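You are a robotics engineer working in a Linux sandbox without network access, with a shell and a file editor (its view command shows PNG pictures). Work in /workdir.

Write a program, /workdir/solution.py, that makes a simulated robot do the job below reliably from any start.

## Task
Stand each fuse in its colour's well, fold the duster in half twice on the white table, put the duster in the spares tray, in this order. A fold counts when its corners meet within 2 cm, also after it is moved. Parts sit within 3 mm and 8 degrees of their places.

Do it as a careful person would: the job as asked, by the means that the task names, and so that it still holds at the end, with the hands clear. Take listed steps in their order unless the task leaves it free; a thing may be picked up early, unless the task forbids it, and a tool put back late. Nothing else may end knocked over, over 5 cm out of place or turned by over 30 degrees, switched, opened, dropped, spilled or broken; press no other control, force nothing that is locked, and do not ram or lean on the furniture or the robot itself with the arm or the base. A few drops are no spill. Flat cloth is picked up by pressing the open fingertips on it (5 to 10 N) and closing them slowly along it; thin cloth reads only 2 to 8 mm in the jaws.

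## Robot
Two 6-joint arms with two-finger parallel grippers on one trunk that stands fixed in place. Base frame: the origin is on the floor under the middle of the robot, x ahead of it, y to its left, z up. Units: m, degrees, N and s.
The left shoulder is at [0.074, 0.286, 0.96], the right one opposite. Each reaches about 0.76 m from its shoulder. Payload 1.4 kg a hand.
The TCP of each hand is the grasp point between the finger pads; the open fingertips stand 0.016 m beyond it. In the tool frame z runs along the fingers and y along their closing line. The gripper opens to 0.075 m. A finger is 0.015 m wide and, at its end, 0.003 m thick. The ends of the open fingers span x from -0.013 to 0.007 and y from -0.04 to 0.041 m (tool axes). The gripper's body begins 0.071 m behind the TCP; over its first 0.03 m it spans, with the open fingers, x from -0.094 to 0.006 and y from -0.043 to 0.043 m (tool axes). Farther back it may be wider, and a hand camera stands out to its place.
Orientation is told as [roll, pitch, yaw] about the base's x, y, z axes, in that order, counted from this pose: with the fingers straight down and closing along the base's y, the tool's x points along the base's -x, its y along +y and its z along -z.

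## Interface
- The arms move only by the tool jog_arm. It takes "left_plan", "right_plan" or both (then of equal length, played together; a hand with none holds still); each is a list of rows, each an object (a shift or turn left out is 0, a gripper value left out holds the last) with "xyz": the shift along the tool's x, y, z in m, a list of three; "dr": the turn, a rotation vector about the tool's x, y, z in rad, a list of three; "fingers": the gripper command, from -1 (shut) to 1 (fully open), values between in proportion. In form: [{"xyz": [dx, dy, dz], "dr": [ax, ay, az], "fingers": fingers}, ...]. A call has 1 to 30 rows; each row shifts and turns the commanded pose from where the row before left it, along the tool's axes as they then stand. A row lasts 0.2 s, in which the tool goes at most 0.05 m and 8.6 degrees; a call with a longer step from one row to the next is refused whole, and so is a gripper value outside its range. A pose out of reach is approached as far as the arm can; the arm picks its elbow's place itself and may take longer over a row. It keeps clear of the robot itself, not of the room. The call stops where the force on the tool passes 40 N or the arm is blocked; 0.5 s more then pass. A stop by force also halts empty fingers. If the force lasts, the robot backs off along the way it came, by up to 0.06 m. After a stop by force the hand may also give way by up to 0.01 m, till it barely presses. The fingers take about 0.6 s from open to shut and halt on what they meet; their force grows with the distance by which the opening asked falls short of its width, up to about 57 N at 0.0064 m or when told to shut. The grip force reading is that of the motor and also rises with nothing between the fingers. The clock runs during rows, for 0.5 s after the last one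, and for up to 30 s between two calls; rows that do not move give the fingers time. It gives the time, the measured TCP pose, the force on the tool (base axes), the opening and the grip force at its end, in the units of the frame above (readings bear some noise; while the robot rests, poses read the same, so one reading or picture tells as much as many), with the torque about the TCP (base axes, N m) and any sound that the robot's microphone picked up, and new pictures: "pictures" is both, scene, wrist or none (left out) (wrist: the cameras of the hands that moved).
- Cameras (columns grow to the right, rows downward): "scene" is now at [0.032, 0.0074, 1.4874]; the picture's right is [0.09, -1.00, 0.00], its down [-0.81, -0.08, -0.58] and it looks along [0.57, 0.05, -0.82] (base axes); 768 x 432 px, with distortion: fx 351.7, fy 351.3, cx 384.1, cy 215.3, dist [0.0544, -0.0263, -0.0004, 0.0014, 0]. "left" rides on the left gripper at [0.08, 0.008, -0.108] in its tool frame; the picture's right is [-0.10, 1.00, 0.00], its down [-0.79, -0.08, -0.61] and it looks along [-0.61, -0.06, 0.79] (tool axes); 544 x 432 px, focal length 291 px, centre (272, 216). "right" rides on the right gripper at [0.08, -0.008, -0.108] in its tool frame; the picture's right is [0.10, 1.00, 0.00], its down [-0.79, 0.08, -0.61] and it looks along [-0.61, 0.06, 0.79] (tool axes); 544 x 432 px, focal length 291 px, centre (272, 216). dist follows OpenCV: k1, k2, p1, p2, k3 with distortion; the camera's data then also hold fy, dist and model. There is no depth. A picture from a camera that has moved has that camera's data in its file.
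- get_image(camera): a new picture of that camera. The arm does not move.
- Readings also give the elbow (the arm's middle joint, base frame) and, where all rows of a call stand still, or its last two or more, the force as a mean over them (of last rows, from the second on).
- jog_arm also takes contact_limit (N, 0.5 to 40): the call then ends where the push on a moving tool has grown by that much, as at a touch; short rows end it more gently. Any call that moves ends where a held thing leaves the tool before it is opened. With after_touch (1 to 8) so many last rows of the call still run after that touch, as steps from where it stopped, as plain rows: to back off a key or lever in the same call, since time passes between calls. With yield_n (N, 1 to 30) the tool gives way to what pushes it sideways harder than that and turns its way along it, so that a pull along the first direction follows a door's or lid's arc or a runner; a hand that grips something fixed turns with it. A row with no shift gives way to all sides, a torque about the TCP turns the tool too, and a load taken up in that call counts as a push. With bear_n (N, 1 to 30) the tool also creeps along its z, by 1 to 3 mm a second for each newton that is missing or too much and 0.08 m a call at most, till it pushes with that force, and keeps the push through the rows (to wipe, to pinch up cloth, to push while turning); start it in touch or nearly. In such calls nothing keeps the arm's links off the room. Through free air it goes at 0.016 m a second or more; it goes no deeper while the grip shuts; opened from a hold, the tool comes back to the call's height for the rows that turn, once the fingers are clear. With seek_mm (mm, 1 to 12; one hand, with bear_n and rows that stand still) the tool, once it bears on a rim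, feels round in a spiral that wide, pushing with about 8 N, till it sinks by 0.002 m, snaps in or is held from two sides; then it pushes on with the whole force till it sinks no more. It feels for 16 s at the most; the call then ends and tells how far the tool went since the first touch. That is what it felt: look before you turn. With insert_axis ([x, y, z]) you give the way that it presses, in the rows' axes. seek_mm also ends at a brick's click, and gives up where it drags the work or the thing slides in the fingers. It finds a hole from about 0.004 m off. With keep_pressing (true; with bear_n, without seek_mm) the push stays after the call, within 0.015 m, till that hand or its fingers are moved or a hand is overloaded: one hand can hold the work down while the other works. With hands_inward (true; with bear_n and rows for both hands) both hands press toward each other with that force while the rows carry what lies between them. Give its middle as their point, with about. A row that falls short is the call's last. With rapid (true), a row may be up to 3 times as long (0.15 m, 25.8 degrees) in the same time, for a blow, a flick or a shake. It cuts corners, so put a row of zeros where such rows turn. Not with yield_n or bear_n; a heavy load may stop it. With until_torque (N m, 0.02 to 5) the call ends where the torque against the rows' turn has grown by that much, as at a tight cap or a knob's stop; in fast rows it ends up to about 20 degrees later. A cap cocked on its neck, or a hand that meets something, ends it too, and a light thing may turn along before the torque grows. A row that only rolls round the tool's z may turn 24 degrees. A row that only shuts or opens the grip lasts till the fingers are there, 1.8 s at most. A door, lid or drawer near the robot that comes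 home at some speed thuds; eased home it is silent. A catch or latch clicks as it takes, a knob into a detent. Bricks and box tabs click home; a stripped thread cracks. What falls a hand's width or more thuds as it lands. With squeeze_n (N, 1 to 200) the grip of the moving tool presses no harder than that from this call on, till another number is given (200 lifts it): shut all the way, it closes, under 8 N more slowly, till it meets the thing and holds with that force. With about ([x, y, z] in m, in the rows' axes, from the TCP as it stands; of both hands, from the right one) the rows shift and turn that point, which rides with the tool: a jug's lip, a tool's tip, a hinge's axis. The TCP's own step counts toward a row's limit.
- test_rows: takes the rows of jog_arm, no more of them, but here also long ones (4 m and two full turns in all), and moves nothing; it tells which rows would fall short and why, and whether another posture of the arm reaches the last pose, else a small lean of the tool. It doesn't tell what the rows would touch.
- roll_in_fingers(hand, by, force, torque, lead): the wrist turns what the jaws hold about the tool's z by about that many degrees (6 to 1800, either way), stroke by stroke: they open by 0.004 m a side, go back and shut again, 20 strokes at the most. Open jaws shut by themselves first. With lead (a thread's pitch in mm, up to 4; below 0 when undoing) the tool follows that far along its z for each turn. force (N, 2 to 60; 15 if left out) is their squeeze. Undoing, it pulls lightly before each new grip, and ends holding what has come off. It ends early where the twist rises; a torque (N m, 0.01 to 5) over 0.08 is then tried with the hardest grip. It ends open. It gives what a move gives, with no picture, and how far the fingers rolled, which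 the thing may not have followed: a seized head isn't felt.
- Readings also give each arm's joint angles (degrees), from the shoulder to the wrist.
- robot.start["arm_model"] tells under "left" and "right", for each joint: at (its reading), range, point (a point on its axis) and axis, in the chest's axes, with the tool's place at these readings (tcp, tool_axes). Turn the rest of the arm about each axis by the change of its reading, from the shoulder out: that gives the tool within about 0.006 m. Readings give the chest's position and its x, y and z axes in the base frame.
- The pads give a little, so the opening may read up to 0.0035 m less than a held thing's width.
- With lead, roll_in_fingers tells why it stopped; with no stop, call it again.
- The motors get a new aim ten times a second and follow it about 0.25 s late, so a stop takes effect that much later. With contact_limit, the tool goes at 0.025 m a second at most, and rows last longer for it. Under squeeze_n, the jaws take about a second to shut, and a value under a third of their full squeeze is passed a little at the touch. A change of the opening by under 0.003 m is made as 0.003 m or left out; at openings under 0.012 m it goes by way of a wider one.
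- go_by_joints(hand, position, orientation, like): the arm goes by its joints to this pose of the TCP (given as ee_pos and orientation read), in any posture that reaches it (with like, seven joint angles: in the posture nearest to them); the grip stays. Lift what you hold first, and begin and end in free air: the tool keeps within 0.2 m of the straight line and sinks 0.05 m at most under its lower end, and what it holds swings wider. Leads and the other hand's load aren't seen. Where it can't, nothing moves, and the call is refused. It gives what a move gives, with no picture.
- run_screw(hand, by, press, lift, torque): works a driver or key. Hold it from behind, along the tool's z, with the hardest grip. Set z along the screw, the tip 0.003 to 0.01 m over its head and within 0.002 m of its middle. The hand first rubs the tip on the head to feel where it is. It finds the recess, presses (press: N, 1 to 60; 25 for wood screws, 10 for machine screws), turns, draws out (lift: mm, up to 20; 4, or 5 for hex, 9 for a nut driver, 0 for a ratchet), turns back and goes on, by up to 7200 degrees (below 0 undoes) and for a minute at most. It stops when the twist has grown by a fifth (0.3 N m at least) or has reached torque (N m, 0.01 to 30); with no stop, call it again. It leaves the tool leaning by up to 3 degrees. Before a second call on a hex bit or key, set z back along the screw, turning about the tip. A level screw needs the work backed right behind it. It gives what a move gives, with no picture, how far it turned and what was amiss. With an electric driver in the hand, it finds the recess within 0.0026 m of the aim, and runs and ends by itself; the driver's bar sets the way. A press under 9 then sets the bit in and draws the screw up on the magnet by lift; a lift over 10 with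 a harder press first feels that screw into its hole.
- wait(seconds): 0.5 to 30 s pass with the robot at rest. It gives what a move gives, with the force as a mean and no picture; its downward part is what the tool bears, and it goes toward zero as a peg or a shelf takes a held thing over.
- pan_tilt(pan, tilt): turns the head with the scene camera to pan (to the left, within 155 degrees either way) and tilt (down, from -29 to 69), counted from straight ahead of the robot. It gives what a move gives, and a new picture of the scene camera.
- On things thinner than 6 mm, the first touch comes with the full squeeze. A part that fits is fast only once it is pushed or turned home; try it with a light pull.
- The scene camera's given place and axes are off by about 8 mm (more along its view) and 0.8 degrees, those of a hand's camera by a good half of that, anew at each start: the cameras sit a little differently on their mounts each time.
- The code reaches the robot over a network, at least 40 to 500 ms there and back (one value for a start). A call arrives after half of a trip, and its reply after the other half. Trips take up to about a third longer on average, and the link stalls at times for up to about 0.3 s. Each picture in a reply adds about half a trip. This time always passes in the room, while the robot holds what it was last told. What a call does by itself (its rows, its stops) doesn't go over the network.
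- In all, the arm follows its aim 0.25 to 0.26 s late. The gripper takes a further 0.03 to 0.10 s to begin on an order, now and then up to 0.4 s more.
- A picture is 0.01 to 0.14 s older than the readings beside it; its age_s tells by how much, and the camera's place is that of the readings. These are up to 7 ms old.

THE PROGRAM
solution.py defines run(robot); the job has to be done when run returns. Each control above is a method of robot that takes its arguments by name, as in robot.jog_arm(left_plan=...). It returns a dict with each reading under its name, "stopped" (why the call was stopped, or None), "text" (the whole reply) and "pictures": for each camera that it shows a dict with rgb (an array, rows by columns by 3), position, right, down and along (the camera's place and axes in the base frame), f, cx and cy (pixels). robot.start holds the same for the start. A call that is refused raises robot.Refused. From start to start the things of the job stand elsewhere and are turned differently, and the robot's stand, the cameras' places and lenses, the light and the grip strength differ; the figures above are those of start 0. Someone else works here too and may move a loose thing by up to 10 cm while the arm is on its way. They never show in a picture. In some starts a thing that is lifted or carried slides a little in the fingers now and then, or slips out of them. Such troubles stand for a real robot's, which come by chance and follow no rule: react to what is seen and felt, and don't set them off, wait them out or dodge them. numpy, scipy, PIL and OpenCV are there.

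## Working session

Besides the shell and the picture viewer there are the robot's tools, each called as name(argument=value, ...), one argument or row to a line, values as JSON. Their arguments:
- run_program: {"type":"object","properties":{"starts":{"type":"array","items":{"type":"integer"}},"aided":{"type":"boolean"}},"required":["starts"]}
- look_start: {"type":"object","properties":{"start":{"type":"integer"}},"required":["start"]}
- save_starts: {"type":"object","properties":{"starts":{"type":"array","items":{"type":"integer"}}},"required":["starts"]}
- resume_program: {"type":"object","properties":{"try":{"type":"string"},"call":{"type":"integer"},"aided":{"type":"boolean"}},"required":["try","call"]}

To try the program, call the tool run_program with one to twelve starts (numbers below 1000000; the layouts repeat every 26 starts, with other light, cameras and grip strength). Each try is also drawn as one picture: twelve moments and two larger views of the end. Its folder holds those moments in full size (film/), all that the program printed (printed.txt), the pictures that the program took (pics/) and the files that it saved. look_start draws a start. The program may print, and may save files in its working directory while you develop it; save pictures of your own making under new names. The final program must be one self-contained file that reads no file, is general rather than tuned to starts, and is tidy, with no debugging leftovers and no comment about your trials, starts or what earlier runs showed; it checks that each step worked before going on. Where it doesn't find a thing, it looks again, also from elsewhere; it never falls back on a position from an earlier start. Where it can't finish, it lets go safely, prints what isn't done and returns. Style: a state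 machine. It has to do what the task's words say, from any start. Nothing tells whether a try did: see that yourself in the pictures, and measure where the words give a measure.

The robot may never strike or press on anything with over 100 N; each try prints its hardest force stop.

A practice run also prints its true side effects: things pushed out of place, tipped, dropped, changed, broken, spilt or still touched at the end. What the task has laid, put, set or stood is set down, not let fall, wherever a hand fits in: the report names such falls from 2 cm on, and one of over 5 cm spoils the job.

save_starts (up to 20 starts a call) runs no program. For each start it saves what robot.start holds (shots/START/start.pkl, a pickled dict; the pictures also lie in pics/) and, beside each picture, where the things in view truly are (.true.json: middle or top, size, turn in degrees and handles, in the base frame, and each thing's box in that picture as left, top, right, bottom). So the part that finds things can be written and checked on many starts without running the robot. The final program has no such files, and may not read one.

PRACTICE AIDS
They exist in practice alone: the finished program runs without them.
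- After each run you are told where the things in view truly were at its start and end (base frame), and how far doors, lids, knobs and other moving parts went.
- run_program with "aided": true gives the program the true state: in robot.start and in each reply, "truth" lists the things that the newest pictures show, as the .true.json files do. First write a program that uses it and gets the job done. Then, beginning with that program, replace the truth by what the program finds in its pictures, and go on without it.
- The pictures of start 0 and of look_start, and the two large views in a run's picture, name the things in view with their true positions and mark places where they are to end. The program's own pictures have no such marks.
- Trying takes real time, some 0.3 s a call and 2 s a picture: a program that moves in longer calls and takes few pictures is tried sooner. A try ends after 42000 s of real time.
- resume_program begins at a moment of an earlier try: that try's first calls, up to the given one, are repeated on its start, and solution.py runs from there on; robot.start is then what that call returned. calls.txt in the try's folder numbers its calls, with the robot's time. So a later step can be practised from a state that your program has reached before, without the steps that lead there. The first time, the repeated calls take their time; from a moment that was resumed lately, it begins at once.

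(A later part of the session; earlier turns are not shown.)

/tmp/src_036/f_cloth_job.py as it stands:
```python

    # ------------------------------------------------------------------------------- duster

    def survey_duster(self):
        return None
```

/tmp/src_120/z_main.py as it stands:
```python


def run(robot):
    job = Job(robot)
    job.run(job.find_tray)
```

View /tmp/a.png

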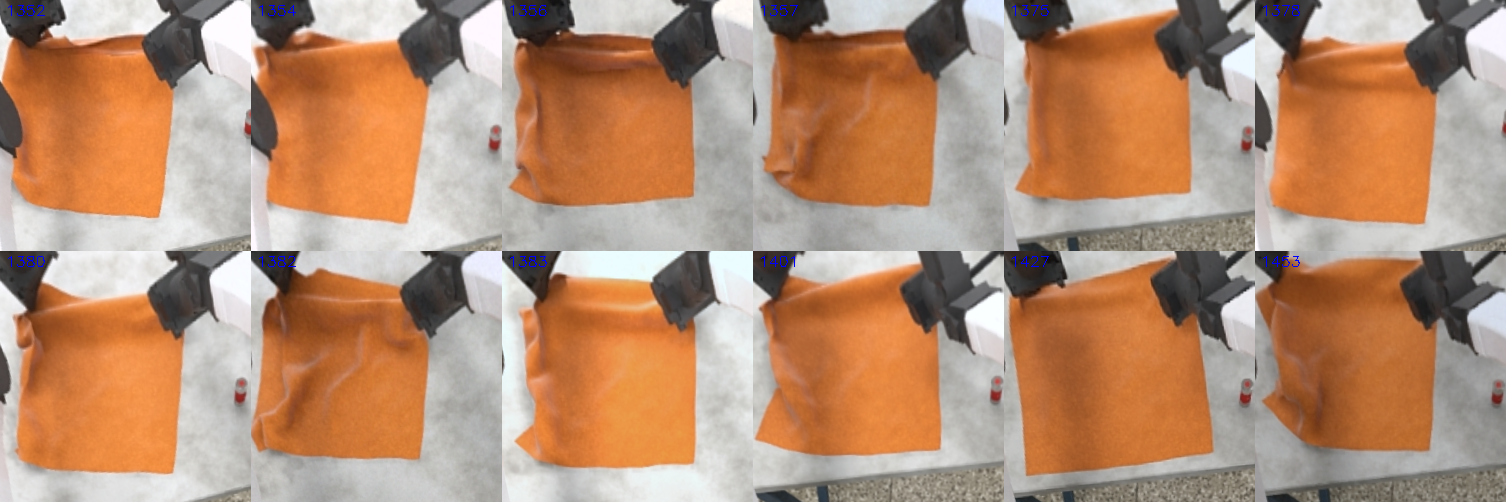

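```bash
cd /workdir && cat src/f_cloth_job.py
```

```text
    # ------------------------------------------------------------------------ handling cloth

    def holds_cloth(self, hands=HANDS):
        return all(0.0006 < self.rig.opening(hand) < 0.016 for hand in hands)

    def close_look(self, hand, guess, height=0.0, play=0):
        """A corner of the duster as a hand's own camera places it, or None."""
        guess = Corner(at_level(guess.tip, self.felt[hand] + height), guess.bearing)
        corner = Outline(self.rig.look(hand), guess.tip, 0.12, 0.001).square_corner(guess, play)
        note('  corner', hand, corner and (np.round(1e3 * corner.tip, 1), np.round(1e3 * (corner.tip - guess.tip)), corner.bearing - guess.bearing, corner.plainness))
        return corner

    def hover(self, pinches, height, back=0.0):
        """Take hands over the places of their pinches; a leaning hand may stand back from there."""
        spots = {hand: pinch.spot(Pinch.OPENING, height) for hand, pinch in pinches.items()}
        self.rig.travel({hand: within_reach(hand, *tips_at(point - back * flat(axes[:, 2]), axes))
                         for hand, (point, axes) in spots.items()},
                        self.level(height + 0.04), opening=Pinch.OPENING)

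    def approach(self, corners, plan, height=0.0, back=0.0):
        """See corners from close by, or else from farther off; gives the pinches planned for them."""
        for farther in (0, 0.03):
            self.hover({hand: plan(hand, corner) for hand, corner in corners.items()},
                       0.06 + farther, back + 2 * farther)
            seen = {hand: self.close_look(hand, corner, height, 18) for hand, corner in corners.items()}
            if all(seen.values()):
                return {hand: plan(hand, seen[hand]) for hand in seen}
        return None

    def pinch_up(self, pinches):
        """Press the open fingertips down and close them slowly; tells whether they hold cloth."""
        rig = self.rig
        rises = rig.press({hand: pinch.spot(Pinch.OPENING) for hand, pinch in pinches.items()},
                          Pinch.FORCE)
        if rises is None:
            return False
        for hand, pinch in pinches.items():
            pinch.pin = pinch.pin + rises[hand] * UP
            self.felt[hand] = pinch.pin[2] - pinch.thickness
        widths = np.linspace(Pinch.OPENING, 0.015, 8)[1:]
        rig.move({hand: [pressing(hand, *pinch.spot(width), Pinch.FORCE) for width in [*widths, 0.004]]
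                  for hand, pinch in pinches.items()}, opening=[*widths, 0], onward=True)
        for hand in pinches:
            if rig.opening(hand) > 0.009 or rig.reply[hand + '_gripper_force'] < 30:
                rig.grip([hand], 0)
        note('   closed', {h: (round(1e3 * rig.opening(h), 1), p.lean, np.round(1e3 * (rig.fingertips(h) - p.pin)))
                           for h, p in pinches.items()})
        return self.holds_cloth(pinches)

    def pinch_corners(self, plan, back=0.0):
        """Take the chosen corners; a hand that misses tries once more while the other keeps hold."""
        self.pinches, empty = {}, HANDS
        for _ in range(2):
            pinches = self.approach({hand: self.corners[hand] for hand in empty}, plan, back=back)
            if not pinches:
                break
            self.pinches.update(pinches)
            if self.pinch_up(pinches):
                return True
            empty = [hand for hand in HANDS if not self.holds_cloth([hand])]
            self.let_go(empty, min(self.rig.opening(hand) for hand in empty))
        return False

    def scoop(self, way, wide):
        """Slide the right hand's lower fingertip from the table through spots (point, axes), and
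        close on the cloth that has come to lie on it; gives how thick that reads."""
        rig = self.rig
        rig.travel({'right': tips_at(*jaws(*way[0], wide, 0.04))}, self.level(0.07), opening=wide)
        rises = rig.press({'right': jaws(*way[0], wide, 0)}, 1)
        if rises is None:
            return 0.0
        for spot in way[1:]:
            force = -0.5 if spot[0][2] > way[0][0][2] else 1
            rig.move({'right': [pressing('right', *jaws(*spot, wide, rises['right']), force)]},
                     step=0.006, onward=True)
            note('   slid', np.round(1e3 * (rig.fingertips('right') - jaws(*spot, wide, rises['right'])[0])), far_tip(self, jaws))
        widths = np.linspace(wide, 0.012, 5)[1:]
        rig.move({'right': [tips_at(*jaws(*way[-1], width, rises['right'] + 0.003)) for width in widths]},
                 opening=widths - [0.002, 0.003, 0.006, 0.012], onward=True)
        rig.grip(['right'], 0)
        note('   closed', {'right': (round(1e3 * rig.opening('right'), 1), 0)}, peek(self, ['right', 'scene'][:3 - self.folds]), in_tool(self))
        return rig.opening('right') if self.holds_cloth(['right']) else 0.0

    def smooth(self, pin, yaw, layers):
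        """Pin the cloth down with one fingertip of the left hand, and open the other leftward over it."""
        def spot(width, rise):
            return jaws(pinch.pin, pinch.spot(width)[1], width, rise)

        rig, widths = self.rig, np.linspace(0.014, FULL_OPENING, 9)
        pinch = Pinch('left', at_level(pin, self.felt['left']), yaw, -1, layers)
        pinch.lean += 4
        rig.travel({'left': tips_at(*spot(widths[0], 0.03))}, self.level(0.07), opening=widths[0])
        rises = rig.press({'left': spot(widths[0], 0)}, 5)
        note('   pinned', pinch.lean, peek(self, ['left']))
        if rises is not None:
            rig.move({'left': [pressing('left', *spot(width, rises['left']), 5) for width in widths]},
                     opening=widths, onward=True)
        self.let_go(['left'], FULL_OPENING)
        note('   stroked', peek(self, ['left']))

    def from_the_right(self, points, slope):
        """Upright-closing axes that point as far to the left as lets the right hand reach points."""
        for by in range(60, 0, -5):
            axes = sidelong(self.tray.yaw + by, slope, -90)
            if all(reachable('right', *tips_at(point, axes), elbow=30) for point in points):
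                break
        note('   by', by)
        return axes

    def lead(self, spots, **options):
        """Lead each hand's fingertips through its spots (point, axes), as near as they reach."""
        return self.rig.move({hand: [within_reach(hand, *tips_at(*spot)) for spot in way]
                              for hand, way in spots.items()}, **options)

    def sweep(self, path, step, yaws=None, **options):
        """Lead both hands abreast over the bench: path gives depth, half their span and height."""
        yaws = yaws or self.yaws
        self.lead({hand: [(self.bench.point(depth, side * half, height), tool(yaws[hand]))
                          for depth, half, height in path] for hand, side in SIDE.items()},
                  step=step, **options)

    def set_down(self, spots):
        """Lead the held cloth through its spots, and to the last of them with care."""
        self.lead({hand: way[:-1] for hand, way in spots.items()}, step=0.012, onward=True)
        self.rig.arrive({hand: within_reach(hand, *tips_at(*way[-1])) for hand, way in spots.items()},
                        passes=2)
        note('   aimed', {h: np.round(1e3 * self.rig.fingertips(h), 1) for h in spots}, peek(self, spots if self.folds else []))

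    def let_go(self, hands=HANDS, opening=0.06):
        """Open the fingers and lift them off the cloth."""
        rig = self.rig
        rig.grip(hands, opening)
        self.lead({hand: [(rig.fingertips(hand) + rise * UP, rig.pose(hand)[1]) for rise in (0.002, 0.06)]
                   for hand in hands}, step=0.012, onward=True)

    def slip_out(self, hand, bearing, opening, swing=0 * UP, climb=0.15):
        """Open a hand a little, and draw its lower finger out from under the cloth."""
        rig = self.rig
        tips, axes = rig.fingertips(hand), rig.pose(hand)[1]
        rig.grip([hand], opening)
        self.lead({hand: [(tips + by * toward(bearing) + rise * UP, turn(by / 0.055 * swing) @ axes)
                          for by, rise in ((0.025, 0.015 * climb), (0.042, 0.045 * climb), (0.055, 0.06))]},
                  step=0.008, onward=True)
        note('   released', peek(self, [hand]))

    def drop_step(self):
        """Lower whatever cloth is held onto the table and let go, to begin anew from how it lies."""
        rig = self.rig
        low = {hand: [(at_level(rig.fingertips(hand), self.level(0.03)), rig.pose(hand)[1])]
               for hand in HANDS if self.holds_cloth([hand])}
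        if low:
            self.lead(low, step=0.02)
        self.let_go()
        return self.survey_duster

    # ---------------------------------------------------------------- spreading the duster

    def choose_places(self):
        """Choose the bench (the middle of the near edge of the spread duster), and the place for
        the second fold (the near right corner of the strip): both near, but well on the table."""
        def on_table(*points):
            return all(tray.over_table(point, 0.02) for point in points)

        tray = self.tray
        benches = [Frame([x, y, tray.table], yaw) for x, y, yaw in itertools.product(
            np.arange(0.3, 0.45, 0.005), np.arange(0.18, 0.3, 0.01), range(2, 16, 2))]
        benches = [bench for bench in benches
                   if on_table(bench.point(-0.01, -0.19), bench.point(-0.01, 0.19))
                   and all(tray.clearance(bench.point(depth, -0.19)) > 0.05 for depth in (0, 0.18, 0.3))]
        places = [Frame([x, y, tray.table], 15) for x, y in itertools.product(
            np.arange(0.385, 0.45, 0.005), np.arange(0.08, 0.15, 0.005))]
        places = [place for place in places if tray.clearance(place.origin) > 0.2
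                  and on_table(place.origin, place.point(0, DUSTER_SIDE))]
        if not (benches and places):
            raise Trouble('there is no room within reach to fold the duster')
        self.bench = min(benches, key=lambda bench: bench.origin @ [1, 0.5, 0] + 0.001 * bench.yaw)
        self.place, self.felt = places[0], dict.fromkeys(HANDS, tray.table)
        note('bench', self.bench.origin, self.bench.yaw, self.place.origin)
        return self.survey_duster

    def survey_duster(self):
        """See from the head how the duster lies, and so whether the last step has worked."""
        self.park(['left'])
        self.park()
        view = self.rig.look('scene')
        outline = Outline(view, self.bench.point(0.2, -0.1), 0.6)
        if outline.area < 0.008:
            self.turn_head(self.attempt('find the duster', 5))
            return self.survey_duster
        self.duster, depth, width = outline.box(self.place.yaw)
        note('survey', self.duster.origin, self.duster.yaw, 'size', depth, width, outline.area / (depth * width))
        self.corners = {hand: outline.farthest(self.duster.yaw + 135 * SIDE[hand]) for hand in HANDS}
        oblong = abs(outline.area / (depth * width) - 1) < 0.08
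        long = abs(gap(*[corner.tip for corner in self.corners.values()]) - DUSTER_SIDE) < 0.025
        off_half = np.abs(np.array([depth, width]) - DUSTER_SIDE / 2)
        if self.folds == 2 and oblong and off_half.max() < 0.035:
            over_tray = Outline(view, self.tray.point(TRAY_BAY, 0.2, TRAY_HEIGHT), 0.5)
            note('   in tray', [1e3 * np.array([v.min(), v.max()]) for v in self.tray.local(over_tray.rim)])
            outside = self.tray.clearance(over_tray.rim)
            if outside.mean() < 0 and outside.max() > 0.025:
                raise Trouble('the duster hangs over the rim of the tray')
            return self.finish if outside.mean() < 0 else self.place_square
        if self.folds and oblong and long and off_half[0] < 0.016:
            self.folds = 1
            return self.place_strip
        self.folds = 0
        if long and depth > 0.28:
            return self.pinch_edge
        self.corners = outline.plainest_pair()
        return self.pinch_heap

    def pinch_heap(self):
        """Take the two corners that lie plainest, so far in that both fingertips are on the cloth."""
        def plan(hand, corner):
            ahead = heading(corner.tip - ARM_BASE[hand])
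            yaw = ahead + wrapped(corner.bearing - ahead, 90)
            lengthwise = abs(wrapped(yaw - corner.bearing, 180)) > 45
            return Pinch(hand, corner.inside(HEAP if lengthwise else 0.024), yaw, 0)

        self.attempt('pick the duster up', 6)
        if not self.corners:
            raise Trouble('no two corners of the duster lie free')
        return self.lift_heap if self.pinch_corners(plan, back=0.08) else self.drop_step

    def lift_heap(self):
        """Raise the held corners, and turn them to point outward and ahead."""
        halfway = {}
        for hand, pinch in self.pinches.items():
            swing = wrapped(self.bench.yaw + POINT[hand] - self.corners[hand].bearing)
            self.yaws[hand] = np.clip(pinch.yaw + swing, -110, 125)
            halfway[hand] = (pinch.yaw + self.yaws[hand]) / 2
        self.lead({hand: [pinch.spot(0, 0.025)] for hand, pinch in self.pinches.items()},
                  step=0.012, onward=True)
        self.sweep([(0.16, 0.13, 0.16)], 0.03, halfway)
        return self.spread if self.holds_cloth() else self.drop_step

    def spread(self):
        """Let the duster hang and lay it down away from the robot, till its near edge lies straight."""
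        tries = self.attempt('spread the duster', 18)
        self.sweep([(0.12, 0.145, 0.3), (0.06, 0.154, 0.39), (-0.06, 0.154, 0.39)], 0.03)
        self.sweep([(-0.055, 0.156, 0.35), *np.linspace((0.08, 0.156, 0.28), (0.3, 0.156, 0.08), 6),
                    (0.32, 0.156, 0.03)], 0.022)
        outline = Outline(self.rig.look('scene'), self.bench.point(0.1, 0), 0.35)
        if outline.area > 0.03 and self.holds_cloth() and tries % 3:
            _, length, crooked = outline.near_edge(self.bench.yaw)
            note('   near edge', length, crooked)
            if length < DUSTER_SIDE - 0.01 or crooked > 0.032:
                return self.spread
        self.let_go()
        return self.survey_duster

    # ---------------------------------------------------------------------- the first fold

    def pinch_edge(self):
        """Take the near corners of the spread duster."""
        def plan(hand, corner):
            return Pinch(hand, corner.inside(EDGE_PINCH[hand]), corner.bearing - 90 * SIDE[hand], SIDE[hand])

        self.attempt('make the first fold', 9)
        self.refolds = []
        return self.lift_edge if self.pinch_corners(plan) else self.drop_step

    def lift_edge(self):
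        """Raise the held corners, and turn them as they are to be laid down."""
        self.yaws = {hand: self.bench.yaw + 45 * SIDE[hand] for hand in HANDS}
        self.lead({hand: [(pinch.pin + 0.025 * UP, tool(pinch.yaw, pinch.lean))]
                   for hand, pinch in self.pinches.items()}, step=0.012, onward=True)
< truncated lines 269-309 >
...e = Outline(self.rig.look('scene'), self.bench.point(0.1, 0), 0.35)
        if outline.area < 0.03:
            return self.drop_step
        edge, length, crooked = outline.near_edge(self.bench.yaw)
        note('laid', edge.origin, edge.yaw, length, crooked)
        if abs(length - DUSTER_SIDE) > 0.035 or gap(edge.origin, self.bench.origin) > 0.16:
            return self.lay_half if self.tries['lay the duster out'] % 4 else self.drop_step
        if crooked > 0.014 and self.tries['lay the duster out'] % 4:
            return self.lay_half
        yaw, edge = edge.yaw, Frame(edge.origin, edge.yaw - 3.5)
        free = {hand: Corner(edge.point(0, side * DUSTER_SIDE / 2), edge.yaw + 135 * side)
                for hand, side in SIDE.items()}
        self.lead(self.arc(free, yaw, (88, 0.031), (107, 0.02), (124, 0.014)), step=0.016)
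        seen = {}
        for stage in (150, 0.018), (159, 0.015), (146, 0.036), (160, 0.005):
            self.lead(self.arc(free, yaw, stage), step=0.014)
            seen = {hand: self.close_look(hand, free[hand]) or seen.get(hand) for hand in HANDS}
            shift = sum(flat(seen[hand].tip - free[hand].tip) for hand in HANDS if seen[hand])
            free = {hand: seen[hand] or Corner(free[hand].tip + shift, free[hand].bearing) for hand in HANDS}
            if all(seen.values()):
                break
        self.set_down(self.arc(free, yaw, (167, 0.006), (172, 0.005)))
        self.duster = Frame(free['right'].tip, yaw)
        return self.check_crease

    def check_crease(self):
        """See, before letting go, whether the left end is doubled evenly; if not, fold again.

        Where its upper layer was drawn too far, the left hand then keeps nearer to the crease."""
        rig, yaw = self.rig, self.duster.yaw
        end = Frame(at_level(rig.fingertips('left'), self.felt['left'] + LAYER), yaw)
        outer, inner = end.point(0.09, -0.03), at_level(end.point(0.09, -0.085), self.level(LAYER))
        at_end = Outline(rig.look('left'), outer, 0.16, 0.001).across(outer, yaw) or 0
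        width = Outline(rig.look('scene'), inner, 0.2).across(inner, yaw) or 0.19
        note('   crease left', at_end)
        note('   crease scene', width)
        too_far = width < max(0.176, at_end + 0.0015)
        if (too_far or width > 0.196) and len(self.refolds) < 3:
            self.refolds.append(0.006 if too_far else 0)
            return self.lay_half
        self.let_go(opening=FULL_OPENING)
        self.folds = 1
        return self.survey_duster

    # --------------------------------------------------------------------- the second fold

    def place_strip(self):
        """Smooth the strip's left end toward the corners. Then slide it, under a fingertip at each
        end, to where both hands reach its right end."""
        def plan(hand, corner):
            return Pinch(hand, corner.inside(0.05), corner.bearing - 90 * SIDE[hand], 0, 2)

        rig = self.rig
        self.attempt('make the second fold', 6)
        pinches = self.approach(self.corners, plan, LAYER)
        if not pinches:
            return self.survey_duster
        end = Frame(pinches['left'].pin, pinches['left'].yaw - 45)
        self.smooth(end.point(0.07, -0.01), end.yaw + 70, 2)
        span, starts, ends, axes = gap(pinches['left'].pin, pinches['right'].pin), {}, {}, {}
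        for hand, pinch in pinches.items():
            starts[hand] = pinch.pin + 0.03 * toward(pinch.yaw - 45 * SIDE[hand])
            ends[hand] = at_level(self.place.point(0.065, 0.036 + span * (hand == 'left')), pinch.pin[2])
            yaw = heading(starts[hand] + ends[hand] - 2 * ARM_BASE[hand])
            lean = max(Pinch(hand, point, yaw, 0).lean for point in (starts[hand], ends[hand]))
            axes[hand] = tool(yaw, lean + 6 * (hand == 'right'))
        rig.travel({hand: tips_at(starts[hand] + 0.04 * UP, axes[hand]) for hand in HANDS},
                   self.level(0.04), opening=0)
        rises = rig.press({hand: (starts[hand], axes[hand]) for hand in HANDS}, 4)
        if rises is None:
            return self.drop_step
        rig.move({hand: [pressing(hand, ends[hand] + rises[hand] * UP, axes[hand], 4)] for hand in HANDS},
                 step=0.008, onward=True)
        self.let_go(opening=0)
        return self.raise_end

    def raise_end(self):
        """Pinch the strip's right end at its crease in the left hand, and raise it a little."""
        def plan(hand, corner):
            pin = Frame(corner.tip, corner.bearing + 45).point(*CREASE_PINCH)
            pinch = Pinch(hand, at_level(pin, self.felt[hand]), corner.bearing + 45, -1, 2)
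            pinch.lean += 6
            return pinch

        place, yaw = self.place, self.place.yaw
        self.lead({'left': [(place.point(0.1, 0.3, 0.1), tool(yaw)),
                            (place.point(0.19, 0.25, 0.08), tool(yaw))],
                   'right': [(place.point(0.02, 0, 0.11), sidelong(yaw + 40, 60, -70)),
                             (place.point(-0.005, -0.025, 0.07), sidelong(yaw + 55, 35, -90))]})
        self.pinches = self.approach({'left': Corner(place.point(0.18, 0), yaw - 45)}, plan, 3 * LAYER)
        corner = self.close_look('right', Corner(place.origin, yaw - 135), 2 * LAYER)
        if not (corner and self.pinches and self.pinch_up(self.pinches)):
            return self.drop_step
        self.duster = Frame(at_level(corner.tip, self.felt['right']), yaw)
        pinch = self.pinches['left']
        self.lead({'left': [(Frame(pinch.pin, yaw).point(-0.001 * share, 0, 0.032 * share),
                             stance(yaw, pinch.lean, 34 * share)) for share in (0.4, 1)]},
                  step=0.012, onward=True)
        return self.take_corners

    def take_corners(self):
        """Run a finger of the right hand under the raised end to its two corners, and take them."""
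        end = self.duster
        corner = self.close_look('right', Corner(end.point(0.015, 0.003), end.yaw - 135), 2 * LAYER, 12)
        drawn = np.clip(end.local(corner.tip)[0], 0.008, 0.045) if corner else 0.024
        note('   end', end.point(drawn, -0.008), far_tip(self, None, None), drawn)
        entry = end.local(self.rig.fingertips('left'))[0] - 0.063
        way = ((entry, -0.02, 0, 55), (entry, 0.046, 0, 55), (entry - 0.005, 0.046, 0.024, 55),
               (drawn + 0.012, 0.041, 0.004, 55), (drawn + 0.02, 0.022, 0.004, 19))
        held = self.scoop([(end.point(*spot), sidelong(end.yaw + by, 28, -90)) for *spot, by in way], 0.064)
        return self.fold_over if held > TWO_LAYERS else self.drop_step

    def fold_over(self):
        """Lift the right end, which draws the strip along, and turn it over onto the left end."""
        def spots(origins, *stages):
            """Each stage: how far left and up, and the right hand's bearing, slope and roll."""
            return {hand: [(Frame(origins[hand], yaw).point(0, left, height),
                            stance(yaw - 26, 0, 50) if hand == 'left' else sidelong(yaw + by, slope, roll))
                           for left, height, by, slope, roll in stages] for hand in HANDS}

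        def landings():
            return {hand: Frame(at_level(end.origin, self.felt[hand]), yaw).point(*LANDING[hand])
                    for hand in HANDS}

        rig, yaw = self.rig, self.place.yaw
        grips = {hand: at_level(rig.fingertips(hand), self.felt[hand]) for hand in HANDS}
        self.lead(spots(grips, (-0.02, 0.05, 19, 32, -75), (-0.16, 0.085, 12, 35, -45),
                        (-0.215, 0.13, 5, 35, -20), (-0.25, 0.15, 0, 35, -10)), step=0.014, onward=True)
        outline = Outline(rig.look('scene'), self.place.point(0.1, 0, 0.003), 0.25)
        if outline.area < 0.012 or not self.holds_cloth():
            return self.drop_step
        end = outline.left_end(yaw)
        note('   stack', end.origin, end.yaw, end.local(rig.fingertips('right')), in_tool(self))
        yaw, ahead = end.yaw, end.local(rig.fingertips('right'))[0] - LANDING['right'][0]
        end = Frame(end.point(np.clip(ahead, -0.014, -0.002), 0), yaw)
        self.lead(spots(landings(), (-0.125, 0.096, -6, 38, 30), (-0.073, 0.058, -12, 38, 60)),
                  step=0.014, onward=True)
        end = self.left_end_from_close(end)
        goals = landings()
        self.lead(spots(goals, (-0.042, 0.032, -14, 38, 60), (-0.014, 0.01, -17, 38, 85)),
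                  step=0.012, onward=True)
        point = at_level(end.point(0.14, -0.025), self.felt['left'] + 2 * LAYER)
        edge = Outline(rig.look('left'), point, 0.055, 0.001).border(point, yaw + 90)
        note('   edge', None if edge is None else end.local(edge))
        if edge is not None:
            goals['left'] += np.clip(end.local(edge)[1], -0.012, 0.018) * toward(yaw + 90)
        # A taut edge draws the hands together: the right one then has it far from its corners.
        drawn = sum(side * (goals[hand] - rig.fingertips(hand)) for hand, side in SIDE.items()) @ toward(yaw)
        goals['right'] += 1.1 * np.clip(drawn, 0, 0.012) * toward(yaw)
        self.set_down(spots(goals, (-0.006, 0.005, -17, 38, 85), (0, 0, -17, 38, 85)))
        note('   landed', in_tool(self))
        self.slip_out('left', yaw + 90, 0.026)
        aside = rig.fingertips('left') + 0.1 * toward(yaw + 80) + 0.02 * UP
        self.lead({'left': [(aside, stance(yaw - 10, 15, 45))]})
        note('   alone', in_tool(self))
        self.slip_out('right', yaw + 110, 0.016, np.radians(20) * UP)
        corner = Frame(goals['left'], yaw).point(*-np.add(LANDING['left'], (0, DUSTER_SIDE / 2, 0)))
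        self.folds, self.duster = 2, Frame(corner, yaw)
        return self.smooth_corner

    def left_end_from_close(self, end):
        """The strip's near left corner, bettered by what the right hand's camera sees of its edges."""
        point = at_level(end.point(0.04, -0.04), self.felt['right'] + 2 * LAYER)
        outline = Outline(self.rig.look('right'), point, 0.12, 0.001)
        near = outline.border(point, end.yaw + 180)
        note('   near', None if near is None else end.local(near), peek(self, ['scene']))
        if near is not None:
            end = Frame(end.point(np.clip(end.local(near)[0], -0.015, 0.015), 0), end.yaw)
        left = outline.border(end.point(0.045, -0.025), end.yaw + 90)
        note('   left', None if left is None else end.local(left))
        if left is not None:
            end = Frame(end.point(0, 0.6 * np.clip(end.local(left)[1] - 0.004, -0.012, 0.01)), end.yaw)
        return end

    def smooth_corner(self):
        """Smooth the corner that the left hand has curled."""
        self.park(['right'])
        self.smooth(self.duster.point(*SMOOTHING_PIN), self.duster.yaw - 15, 4)
        return self.survey_duster

    # ----------------------------------------------------------------------- into the tray

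    def place_square(self):
        """Slide the folded duster into line with the bay, under the left fingertips, which stay on it."""
        rig, tray = self.rig, self.tray
        self.attempt('put the duster in the tray', 5)
        goal = Frame(tray.point(TRAY_BAY - 0.11, TRAY_HALF_WIDTH + 0.18), tray.yaw)
        start, end = (Pinch('left', at_level(frame.point(*SQUARE_PIN), self.felt['left']),
                            frame.yaw - 30, 0, 4) for frame in (self.duster, goal))
        start.lean = end.lean = max(start.lean, end.lean) + 4
        self.hover({'left': start}, 0.03)
        rises = rig.press({'left': start.spot(Pinch.OPENING)}, 4)
        if rises is None:
            return self.drop_step
        rig.move({'left': [pressing('left', *end.spot(Pinch.OPENING, rises['left']), 4)]},
                 step=0.012, onward=True)
        self.duster = goal
        return self.take_square

    def take_square(self):
        """Take the folded duster by its right edge, which is the second crease."""
        rig, lookout = self.rig, self.duster.point(-0.005, -0.025, 0.07)
        rig.travel({'right': tips_at(lookout, self.from_the_right([lookout], 35))},
                   self.level(0.12), opening=0)
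        guess = Corner(at_level(self.duster.origin, self.felt['right'] + 3 * LAYER), self.duster.yaw - 135)
        outline = Outline(rig.look('right'), guess.tip, 0.12, 0.001)
        if outline.area < 0.004:
            return self.drop_step
        corner = outline.square_corner(guess, 6) or outline.farthest(guess.bearing)
        note('  corner', 'right', np.round(1e3 * corner.tip, 1), np.round(1e3 * (corner.tip - guess.tip)), corner.bearing - guess.bearing, corner.plainness)
        square = Frame(at_level(corner.tip, self.felt['right']), (corner.bearing + 135 + self.duster.yaw) / 2)
        again = (self.attempt('take up the folded duster', 9) - 1) % 3
        bite = SQUARE_BITE + 0.005 * again
        way = [square.point(*spot)
               for spot in ((0.165, -0.022), (0.165, bite), (0.09, bite + 0.011), (0.09, bite))]
        axes = self.from_the_right([point + rise * UP for point in way for rise in (0.02, 0.07)], 18)
        if self.scoop([(point, axes) for point in way], 0.048) < FOUR_LAYERS - 0.0003 * again:
            self.slip_out('right', heading(axes @ WRIST_IN_TOOL), 0.02)
            return self.take_square if again < 2 else self.drop_step
        self.let_go(['left'], Pinch.OPENING)
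        self.park(['left'])
        return self.stow

    def stow(self):
        """Draw the duster along the table, over the tray's rim and into its bay."""
        def point(left, height):
            along = np.interp(left, (0.15, first), (TRAY_BAY, depth))
            return at_level(tray.point(along, left), self.felt['right'] + height)

        rig, tray = self.rig, self.tray
        depth, first = tray.local(rig.fingertips('right'))
        way = [point(*stage)
               for stage in ((first - 0.02, 0.03), (0.17, 0.065), (0.1, 0.065), (0, 0.05), (-0.035, 0.04))]
        axes = self.from_the_right(way + [point(-0.08, 0.026)], 38)
        self.lead({'right': [(stage, axes) for stage in way]}, step=0.01, onward=True)
        outline = Outline(rig.look('scene'), tray.point(TRAY_BAY, 0, 0.02), 0.3)
        if not self.holds_cloth(['right']) or outline.area < 0.008:
            return self.drop_step
        tips, (depths, lefts) = tray.local(rig.fingertips('right')), tray.local(outline.rim)
        end = tray.point(tips[0] + np.clip(TRAY_BAY - (depths.min() + depths.max()) / 2, -0.03, 0.03),
                         np.clip(tips[1] + np.ptp(depths) / 2 - 0.004 - lefts.max(), -0.085, -0.035))
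        note('   last', tips, tray.local(end), outline.box(tray.yaw)[0].yaw - tray.yaw)
        self.set_down({'right': [(at_level(end, self.felt['right'] + height), axes)
                                 for height in (0.034, 0.026)]})
        back = heading(axes @ WRIST_IN_TOOL)
        self.slip_out('right', back, 0.02, np.radians(24) * toward(back - 90), 0.5)
        return self.survey_duster

    def finish(self):
        self.stowed = True
```

```bash
cd /workdir && cat dev/w3.py; cat dev/w1.py; cat dev/w2.py; cat dev/build.py; wc -l src/*.py; ls runs | tail -2
```

```text
TABLE = [dict(HEAP=0.052, POINT=dict(left=10,right=-45), EDGE_INSET={'left': 0.028, 'right': 0.008}), dict(HEAP=0.052, POINT=dict(left=45,right=-45), EDGE_INSET={'left': 0.024, 'right': 0.008})]
def survey_fuses(self): return self.choose_places
Job.survey_fuses = survey_fuses
def pinch_heap(self, old=Job.pinch_heap): return old(self) if self.tries['pick the duster up'] < 3 and not self.tries['make the second fold'] else None
Job.pinch_heap = pinch_heap
def place_strip(self, old=Job.place_strip): return old(self) if self.tries['make the second fold'] < 2 else None
Job.place_strip = place_strip
def place_square(self, old=Job.place_square): return old(self) if self.tries['put the duster in the tray'] < 2 and self.tray.clearance(self.duster.origin) > 0 else None
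Job.place_square = place_square
TABLE = [dict()]
def drop_step(self, old=Job.drop_step): return old(self) if self.folds < 2 else None
Job.drop_step = drop_step
def pinch_heap(self, old=Job.pinch_heap): return old(self) if self.tries['pick the duster up'] < 3 and not self.tries['make the second fold'] else None
Job.pinch_heap = pinch_heap
def place_strip(self, old=Job.place_strip): return old(self) if self.tries['make the second fold'] < 2 else None
Job.place_strip = place_strip
def place_square(self, old=Job.place_square): return old(self) if self.tries['put the duster in the tray'] < 2 and self.tray.clearance(self.duster.origin) > 0 else None
Job.place_square = place_square
TABLE = [dict()]
def drop_step(self, old=Job.drop_step): return old(self) if self.folds < 2 else None
Job.drop_step = drop_step
"""build.py [final] | [resume=RUN:CALL] [start=state] [stop=state] [extra=file]"""
import sys,glob,re,ast,pickle
opt=dict((a.split('=',1)+[''])[:2] for a in sys.argv[1:])
parts=[open(f).read() for f in sorted(glob.glob('/workdir/src/[a-y]_*.py'))]
src=''.join(parts)
if 'final' in opt:
    src+=open('/workdir/src/z_main.py').read()
    drop=set()
    for n in ast.walk(ast.parse(src)):
        if isinstance(n,ast.Expr) and isinstance(n.value,ast.Call) and getattr(n.value.func,'id','')=='note': drop|=set(range(n.lineno,n.end_lineno+1))
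    src=''.join(l for i,l in enumerate(src.splitlines(True),1) if i not in drop)
else:
    if 'extra' in opt: src+=''.join('\n'+open('/workdir/dev/'+f+'.py').read() for f in opt['extra'].split(','))
    blobs={}
    for item in filter(None,opt.get('resume','').split(',')):
        r,c=item.split(':'); d=(glob.glob(f'/workdir/runs/{r}') or glob.glob(f'/workdir/runs/{r}*'))[0]
        rows=[l.split() for l in open(d+'/states.txt')]
        row=[x for x in rows if (x[0]==c or x[1]==c)][-1 if c.isdigit() else 0]; call=int(row[0])
        L=pickle.load(open(d+'/log.pkl','rb')); call=max([k for k in L if k<=call and 'clock' in L[k][2]] or [call]); key=L[call][2]['clock'] if call in L else float(row[3])
        blobs[key]=(call,row[2]); print('resume',d[9:],'call',call,row[1])
    src+=open('/workdir/dev/wrap.py').read()+f"\nRESUME={blobs!r}\nSTART_STATE={opt.get('start')!r}\nSTOP_STATE={opt.get('stop')!r}\nVARIANT={opt.get('v')!r}\n"
compile(src,'solution.py','exec'); open('/workdir/solution.py','w').write(src); print(len(src.splitlines()),'lines')
   272 src/a_geom.py
   342 src/b_vision.py
   283 src/c_rig.py
   165 src/d_cloth_vision.py
   405 src/e_job.py
   557 src/f_cloth_job.py
     5 src/z_main.py
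  2029 total
121_start1427
121_start1453
```

```bash
cd /workdir && sed -n 262,315p src/f_cloth_job.py; cat src/d_cloth_vision.py; sed -n 1,75p src/e_job.py
```

```text
    def lift_edge(self):
        """Raise the held corners, and turn them as they are to be laid down."""
        self.yaws = {hand: self.bench.yaw + 45 * SIDE[hand] for hand in HANDS}
        self.lead({hand: [(pinch.pin + 0.025 * UP, tool(pinch.yaw, pinch.lean))]
                   for hand, pinch in self.pinches.items()}, step=0.012, onward=True)
        if not self.holds_cloth():
            return self.drop_step
        self.sweep([(0.03, 0.16, 0.15)], 0.03)
        return self.lay_half

    def lay_half(self):
        """Let the duster hang, and lay its lower half down with the free edge toward the robot.

        Drawing the held edge taut tells how far from its corners the hands have it."""
        rig = self.rig
        self.attempt('lay the duster out', 16)
        self.sweep([(0, 0.166, 0.3), (-0.06, 0.169, 0.405)], 0.03)
        self.sweep([(-0.04, 0.169, 0.38), *np.linspace((0.05, 0.169, 0.328), (0.27, 0.169, 0.11), 6)],
                   0.022, onward=True)
        self.sweep([(0.27, 0.186, 0.11)], 0.006, onward=True)
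        self.span = gap(*[rig.fingertips(hand) for hand in HANDS])
        self.sweep([(0.27, self.span / 2 - 0.005, 0.11)], 0.008, onward=True)
        note('taut', round(1e3 * self.span), [round(1e3 * rig.opening(hand), 1) for hand in HANDS])
        return self.fold_back if self.holds_cloth() else self.drop_step

    def arc(self, corners, yaw, *stages):
        """The hands' spots on their way round the first crease to the free corners.

        Each stage tells how far round (degrees), and how much slack the cloth has there. The left
        hand has gathered more cloth, and so keeps nearer to the crease."""
        ways, inward = {}, (DUSTER_SIDE - self.span) / 2 + 0.004
        gathered = sum(self.refolds) + 0.3 * max(0, 0.35 - self.span)
        for hand, corner in corners.items():
            free = Frame(at_level(corner.tip, self.felt[hand]), yaw)
            crease, ways[hand] = Frame(free.point(DUSTER_SIDE / 2, EDGE_SHIFT - SIDE[hand] * inward), yaw), []
            for angle, slack in stages:
                radius = DUSTER_SIDE / 2 - EDGE_INSET[hand] - slack
                if hand == 'left':
                    radius -= gathered + np.interp(angle, (150, 167), (0.012, 0))
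                ways[hand].append((crease.point(*radius * toward(angle)[[0, 2, 1]]),
                                   tool(yaw + 45 * SIDE[hand])))
        return ways

    def fold_back(self):
        """Bring the held corners back onto the free ones."""
        outline = Outline(self.rig.look('scene'), self.bench.point(0.1, 0), 0.35)
        if outline.area < 0.03:
            return self.drop_step
        edge, length, crooked = outline.near_edge(self.bench.yaw)
        note('laid', edge.origin, edge.yaw, length, crooked)
        if abs(length - DUSTER_SIDE) > 0.035 or gap(edge.origin, self.bench.origin) > 0.16:
            return self.lay_half if self.tries['lay the duster out'] % 4 else self.drop_step
        if crooked > 0.014 and self.tries['lay the duster out'] % 4:


# ------------------------------------------------------------------------------------ the duster

class Corner:
    """A square corner of the duster's outline: its tip, the way that it points, and how plain it is."""

    def __init__(self, tip, bearing, plainness=1.0):
        self.tip, self.bearing, self.plainness = np.asarray(tip, float), float(bearing), plainness

    def inside(self, depth):
        return self.tip - depth * toward(self.bearing)


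class Outline:
    """The duster as one picture shows it, laid onto a level plane."""

    def __init__(self, view, middle, half=0.45, cell=0.0015):
        self.plan = Plan(middle, half, cell)
        self.rgb, self.seen = view.sample(self.plan.points), view.shows(self.plan.points, 2)
        red, _, blue = np.moveaxis(view.rgb.astype(np.float32), 2, 0)
        orange = ndimage.binary_dilation(colour_masks(view.rgb)['orange'] & (blue < 0.7 * red))
        warmth = view.sample(self.plan.points, (red - blue) * orange) * self.seen
        plain = cv2.dilate(warmth, np.ones((7, 7), np.uint8))
        labels, _ = ndimage.label((warmth > 0.5 * plain) & (warmth > 25))
        sizes = np.bincount(labels.ravel(), warmth.ravel() ** 2, minlength=2)[1:]
        self.mask = ndimage.binary_fill_holes(labels == 1 + sizes.argmax())
        self.area = self.mask.sum() * cell ** 2
        rims = cv2.findContours(self.mask.astype(np.uint8), cv2.RETR_EXTERNAL, cv2.CHAIN_APPROX_NONE)[0]
        cells = rims[0][:, 0] if rims else np.zeros((0, 2), int)
        self.rim = self.plan.point(cells)
        self.edge = self.rim[ndimage.binary_erosion(self.seen, iterations=3)[cells[:, 1], cells[:, 0]]]

    def corners(self, side=0.03):
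        """The places where two straight edges of this length meet squarely, the plainest first."""
        count, found = int(side / self.plan.cell), []
        if len(self.rim) < 6 * count:
            return found
        before, after = np.roll(self.rim, count, 0) - self.rim, np.roll(self.rim, -count, 0) - self.rim
        bend = np.arctan2(np.cross(before, after)[:, 2], (before * after).sum(1)) % (2 * np.pi)
        for index in np.nonzero((bend == ndimage.minimum_filter1d(bend, count, mode='wrap'))
                                & (bend < 2.2))[0]:
            lines = []
            for way in (-1, 1):
                points = self.rim[(index + way * np.arange(3, count + 1)) % len(self.rim), :2]
                _, spread, axes = np.linalg.svd(points - points.mean(0), full_matrices=False)
                along = axes[0] * np.sign(axes[0] @ (points[-1] - points[0]))
                lines.append((points.mean(0), along, spread[1] / np.sqrt(len(points))))
            (first, one, rough), (second, other, rougher) = lines
            angle = np.degrees(np.arccos(np.clip(one @ other, -1, 1)))
            if abs(angle - 90) < 35:
                tip = first + one * np.linalg.solve(np.array([one, -other]).T, second - first)[0]
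                tip = at_level(tip, self.rim[0, 2])
                misfit = np.array([(angle - 90) / 20, rough / 0.0012, rougher / 0.0012,
                                   gap(tip, self.rim[index]) / 0.006])
                found.append(Corner(tip, heading(-one - other), np.exp(-0.5 * misfit @ misfit)))
        return sorted(found, key=lambda corner: -corner.plainness)

    def plainest_pair(self):
        """The two plainest corners that may share an edge and that the hands get at, or None."""
        pairs = [dict(zip(HANDS, sorted(pair, key=lambda corner: -corner.tip[1])))
                 for pair in itertools.combinations(self.corners(), 2)
                 if gap(pair[0].tip, pair[1].tip) < DUSTER_SIDE + 0.03]
        pairs = [pair for pair in pairs
                 if all(abs(heading(pair[hand].tip - ARM_BASE[hand])) < 62 for hand in HANDS)]
        return max(pairs, default=None, key=lambda pair: np.prod([c.plainness for c in pair.values()]))

    def square_corner(self, guess, play=0):
        """The corner near a guess and turned from it by no more than play (degrees), or None."""
        fits = [self.fitted(Corner(guess.tip, guess.bearing + by)) for by in range(-play, play + 1, 3)]
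        return max(filter(None, fits), default=None,
                   key=lambda corner: corner.plainness - 0.005 * abs(corner.bearing - guess.bearing))

    def fitted(self, guess, reach=0.045):
        """The corner near a guess, as its two edges place it, even if its tip is bent; or None."""
        rim = self.edge[np.linalg.norm(flat(self.edge - guess.tip), axis=1) < reach]
        if len(rim) < 20:
            return None
        tip = rim[np.argmax(rim @ toward(guess.bearing))]
        normals, scatters, lengths = (toward(guess.bearing + 45), toward(guess.bearing - 45)), [], []
        for _ in range(2):
            for normal, along in (normals, normals[::-1]):
                out, back = (self.edge - tip) @ normal, (tip - self.edge) @ along
                edge = out[(back > 0.008) & (back < 0.032) & (np.abs(out) < 0.014)]
                if len(edge) < 0.012 / self.plan.cell:
                    return None
                shift = np.median(edge)
                tip = tip + shift * normal
                scatters.append(np.median(np.abs(edge - shift)))
                lengths.append(np.exp(-((out - shift)[(back > 0) & (back < 0.07)] / 0.003) ** 2).sum())
        plainness = sum(lengths[2:]) * self.plan.cell / 0.14
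        return Corner(tip, guess.bearing, plainness) if max(scatters[2:]) < 0.003 else None

    def farthest(self, bearing):
        return Corner(self.rim[np.argmax(self.rim @ toward(bearing))], bearing)

    def near_edge(self, yaw):
        """The edge that faces the robot: its middle, its length, and how crooked it is."""
        left, right = (self.farthest(yaw + 135 * SIDE[hand]).tip for hand in HANDS)
        edge = Frame((left + right) / 2, heading(left - right) - 90)
        depth, along = edge.local(self.rim)
        near = depth[(depth < 0.06) & (np.abs(along) < 0.165)]
        return edge, gap(left, right), np.ptp(near) if len(near) else np.inf

    def border(self, point, bearing):
        """Where the cloth ends, going from a point on it along a bearing; None if that isn't seen."""
        way = Frame(point, bearing)
        depth, left = way.local(self.edge)
        ahead = depth[(np.abs(left) < 0.015) & (depth > 0)]
        return way.point(np.median(ahead), 0) if len(ahead) else None

    def across(self, point, bearing):
        """How long the cloth is along a bearing, through a point on it; None if that isn't seen."""
        ends = [self.border(point, bearing + by) for by in (0, 180)]
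        return None if any(end is None for end in ends) else gap(*ends)

    def left_end(self, yaw):
        """The near left corner of a strip that is turned near to a yaw, as its edges place it."""
        tip = Frame(self.farthest(yaw + 135).tip, yaw)
        points = [self.border(tip.point(depth, left), yaw + by) for depth, left, by in (
            (0.045, -0.04, 90), (0.15, -0.04, 90), (0.04, -0.11, 180), (0.04, -0.03, 180))]
        if any(point is None for point in points):
            return tip
        yaw = (heading(points[1] - points[0]) + heading(points[3] - points[2]) - 90) / 2
        end = Frame((points[0] + points[1]) / 2, yaw)
        return Frame(end.point(end.local(points[3])[0], 0), yaw)

    def box(self, yaw):
        """The rectangle that fits, turned near to a yaw: its near right corner, depth and width."""
        yaw += wrapped(cv2.minAreaRect(self.rim[:, :2].astype(np.float32))[2] - yaw, 90)
        middle = Frame(self.plan.points[self.mask].mean(0), yaw)
        local = middle.local(self.rim)
        (near, far), (right, left) = [
            [np.median(out[(way * out > 0) & (np.abs(along) <= 0.7 * np.abs(along).max())])
             for way in (-1, 1)] for out, along in (local, local[::-1])]
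        return Frame(middle.point(near, right), yaw), far - near, left - right


def jaws(point, axes, opening, rise):
    """The point between the fingertips, and their axes, where the lower one is over a point."""
    return point + axes[:, 1] * (opening + 0.0046) / 2 + rise * UP, axes


class Pinch:
    """A way of taking flat cloth: one fingertip pins it down while the outer one sweeps in to it.

    outer is 1 for the finger on the hand's left, -1 for the other, and 0 if both are to sweep."""
    OPENING, FORCE = 0.052, 7

    def __init__(self, hand, pin, yaw, outer, layers=1):
        self.thickness = layers * PRESSED_LAYER
        self.pin, self.yaw, self.outer = pin + self.thickness * UP, yaw, outer
        for self.lean in range(0, 51, 2):
            spots = self.spot(self.OPENING), self.spot(self.OPENING, 0.025), self.spot(0.02)
            if all(reachable(hand, *tips_at(*spot), elbow=30) for spot in spots):
                break

    def spot(self, opening, rise=0.0):
        """The point between the fingertips, and axes tilted to keep the outer one on the table."""
        span = opening + 0.0046
        tilt = min(np.degrees((self.thickness + 0.00125) / span) - 1, 11)
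        axes = stance(self.yaw, self.lean, self.outer * tilt)
        return self.pin + self.outer * axes[:, 1] * span / 2 + rise * UP, axes


# ------------------------------------------------------------------------------------- the job

# Views of the wells for calibrating: yaw, lean to the left, distance, slant.
RING_VIEWS = {'right': ((0, 0, 0.28, 17), (55, 0, 0.24, 17), (95, 0, 0.25, 17), (-55, 0, 0.24, 17),
                        (0, 16, 0.24, 17), (0, -16, 0.24, 17)),
              'left': ((-60, 0, 0.42, 24), (-110, 0, 0.34, 24), (-70, 0, 0.30, 20), (-15, 0, 0.34, 24))}
# Where to look for a fuse, from the middle well: ahead, to the left.
SEARCH_PLACES = ((-0.09, 0), (-0.09, -0.14), (0.03, -0.14), (0.02, 0), (-0.09, 0.16), (0.05, 0.22),
                 (0.16, 0), (-0.05, 0.36))
FUSE_OPENING = 0.042

# The first fold (m): how far inside its corner each hand pinches, and how far behind and to the
# left of the free corner it comes down, so that the held corner falls onto that.
EDGE_PINCH = {'left': 0.045, 'right': 0.034}
EDGE_INSET, EDGE_SHIFT = {'left': 0.02, 'right': 0.008}, -0.013
# The second fold (ahead, to the left, up): where the left hand pinches, from the strip's far right
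# corner, and where the fingertips come down, from its near left corner.
CREASE_PINCH = (-0.022, 0.045)
LANDING = {'left': (0.144, -0.053, 0.031), 'right': (0.036, -0.043, 0.022)}
# The folded duster: where it is held down to smooth and to slide it, from its near right corner;
# how deep it is gripped.
SMOOTHING_PIN, SQUARE_PIN, SQUARE_BITE = (0.148, 0.118), (0.075, 0.115), 0.036
# The least that layers of the duster read in the jaws.
TWO_LAYERS, FOUR_LAYERS = 0.0022, 0.0032


def fuse_hold(fuse, axes):
    """The TCP for gripping a fuse: as deep as its well lets the fingers go, or the ground."""
    hold = fuse.middle + 0.0085 * UP if fuse.lies else fuse.top - 0.017 * UP
    return hold + axes @ [0.004, 0.0, 0.001]


class Job:
    """The state machine. Each state is a method that does a step and returns the next state."""

    def __init__(self, robot):
        self.rig, self.tries = Rig(robot), collections.Counter()
        self.tray = None
        self.loose, self.seated = {}, set()     # the fuses on the table; the colours in their wells
        self.fuse = self.held = None            # the fuse in work, and as it sits in the tool's axes
        self.grasp = None                       # the tool's axes for picking it up and for its well
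        self.bench = self.place = None          # where the first and the second fold are made
        self.duster = self.corners = None       # its near right corner, and the corners to be taken
        self.pinches, self.yaws = {}, {}        # how the hands took the cloth, and how they carry it
        self.span = None                        # between the hands, with the held edge taut
        self.felt = {}                          # the table's height as each hand has felt it
        self.refolds = []                       # what each repeat of the first fold adds to the inset
        self.folds, self.stowed = 0, False

    def run(self, state):
        while state:
            try:
                state = state()
            except (Trouble, self.rig.robot.Refused) as trouble:
                print('Stopped:', trouble)
                state = None if state == self.give_up else self.give_up
        steps = {'stand the fuses in their wells': len(self.seated) == len(COLOURS),
                 'fold the duster twice': self.folds == 2, 'put the duster in the tray': self.stowed}
        to_do = [step for step, done in steps.items() if not done]
        print('Not done: ' + '; '.join(to_do) if to_do else 'The job is done.')

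    def attempt(self, what, limit):
        self.tries[what] += 1
        if self.tries[what] > limit:
            raise Trouble(f'could not {what}')
        return self.tries[what]

    def level(self, height):
        return self.tray.table + height

    def park(self, hands=HANDS):
        """Take hands out of the head's view, but not beyond the ends of the table."""
        right = self.tray.origin[1] - 0.15 if self.tray else -0.38
        places = {'left': np.array([0.27, 0.46, 0.96]), 'right': np.array([0.27, max(right, -0.48), 0.96])}
        away = {hand: (places[hand], tool(0)) for hand in hands
```

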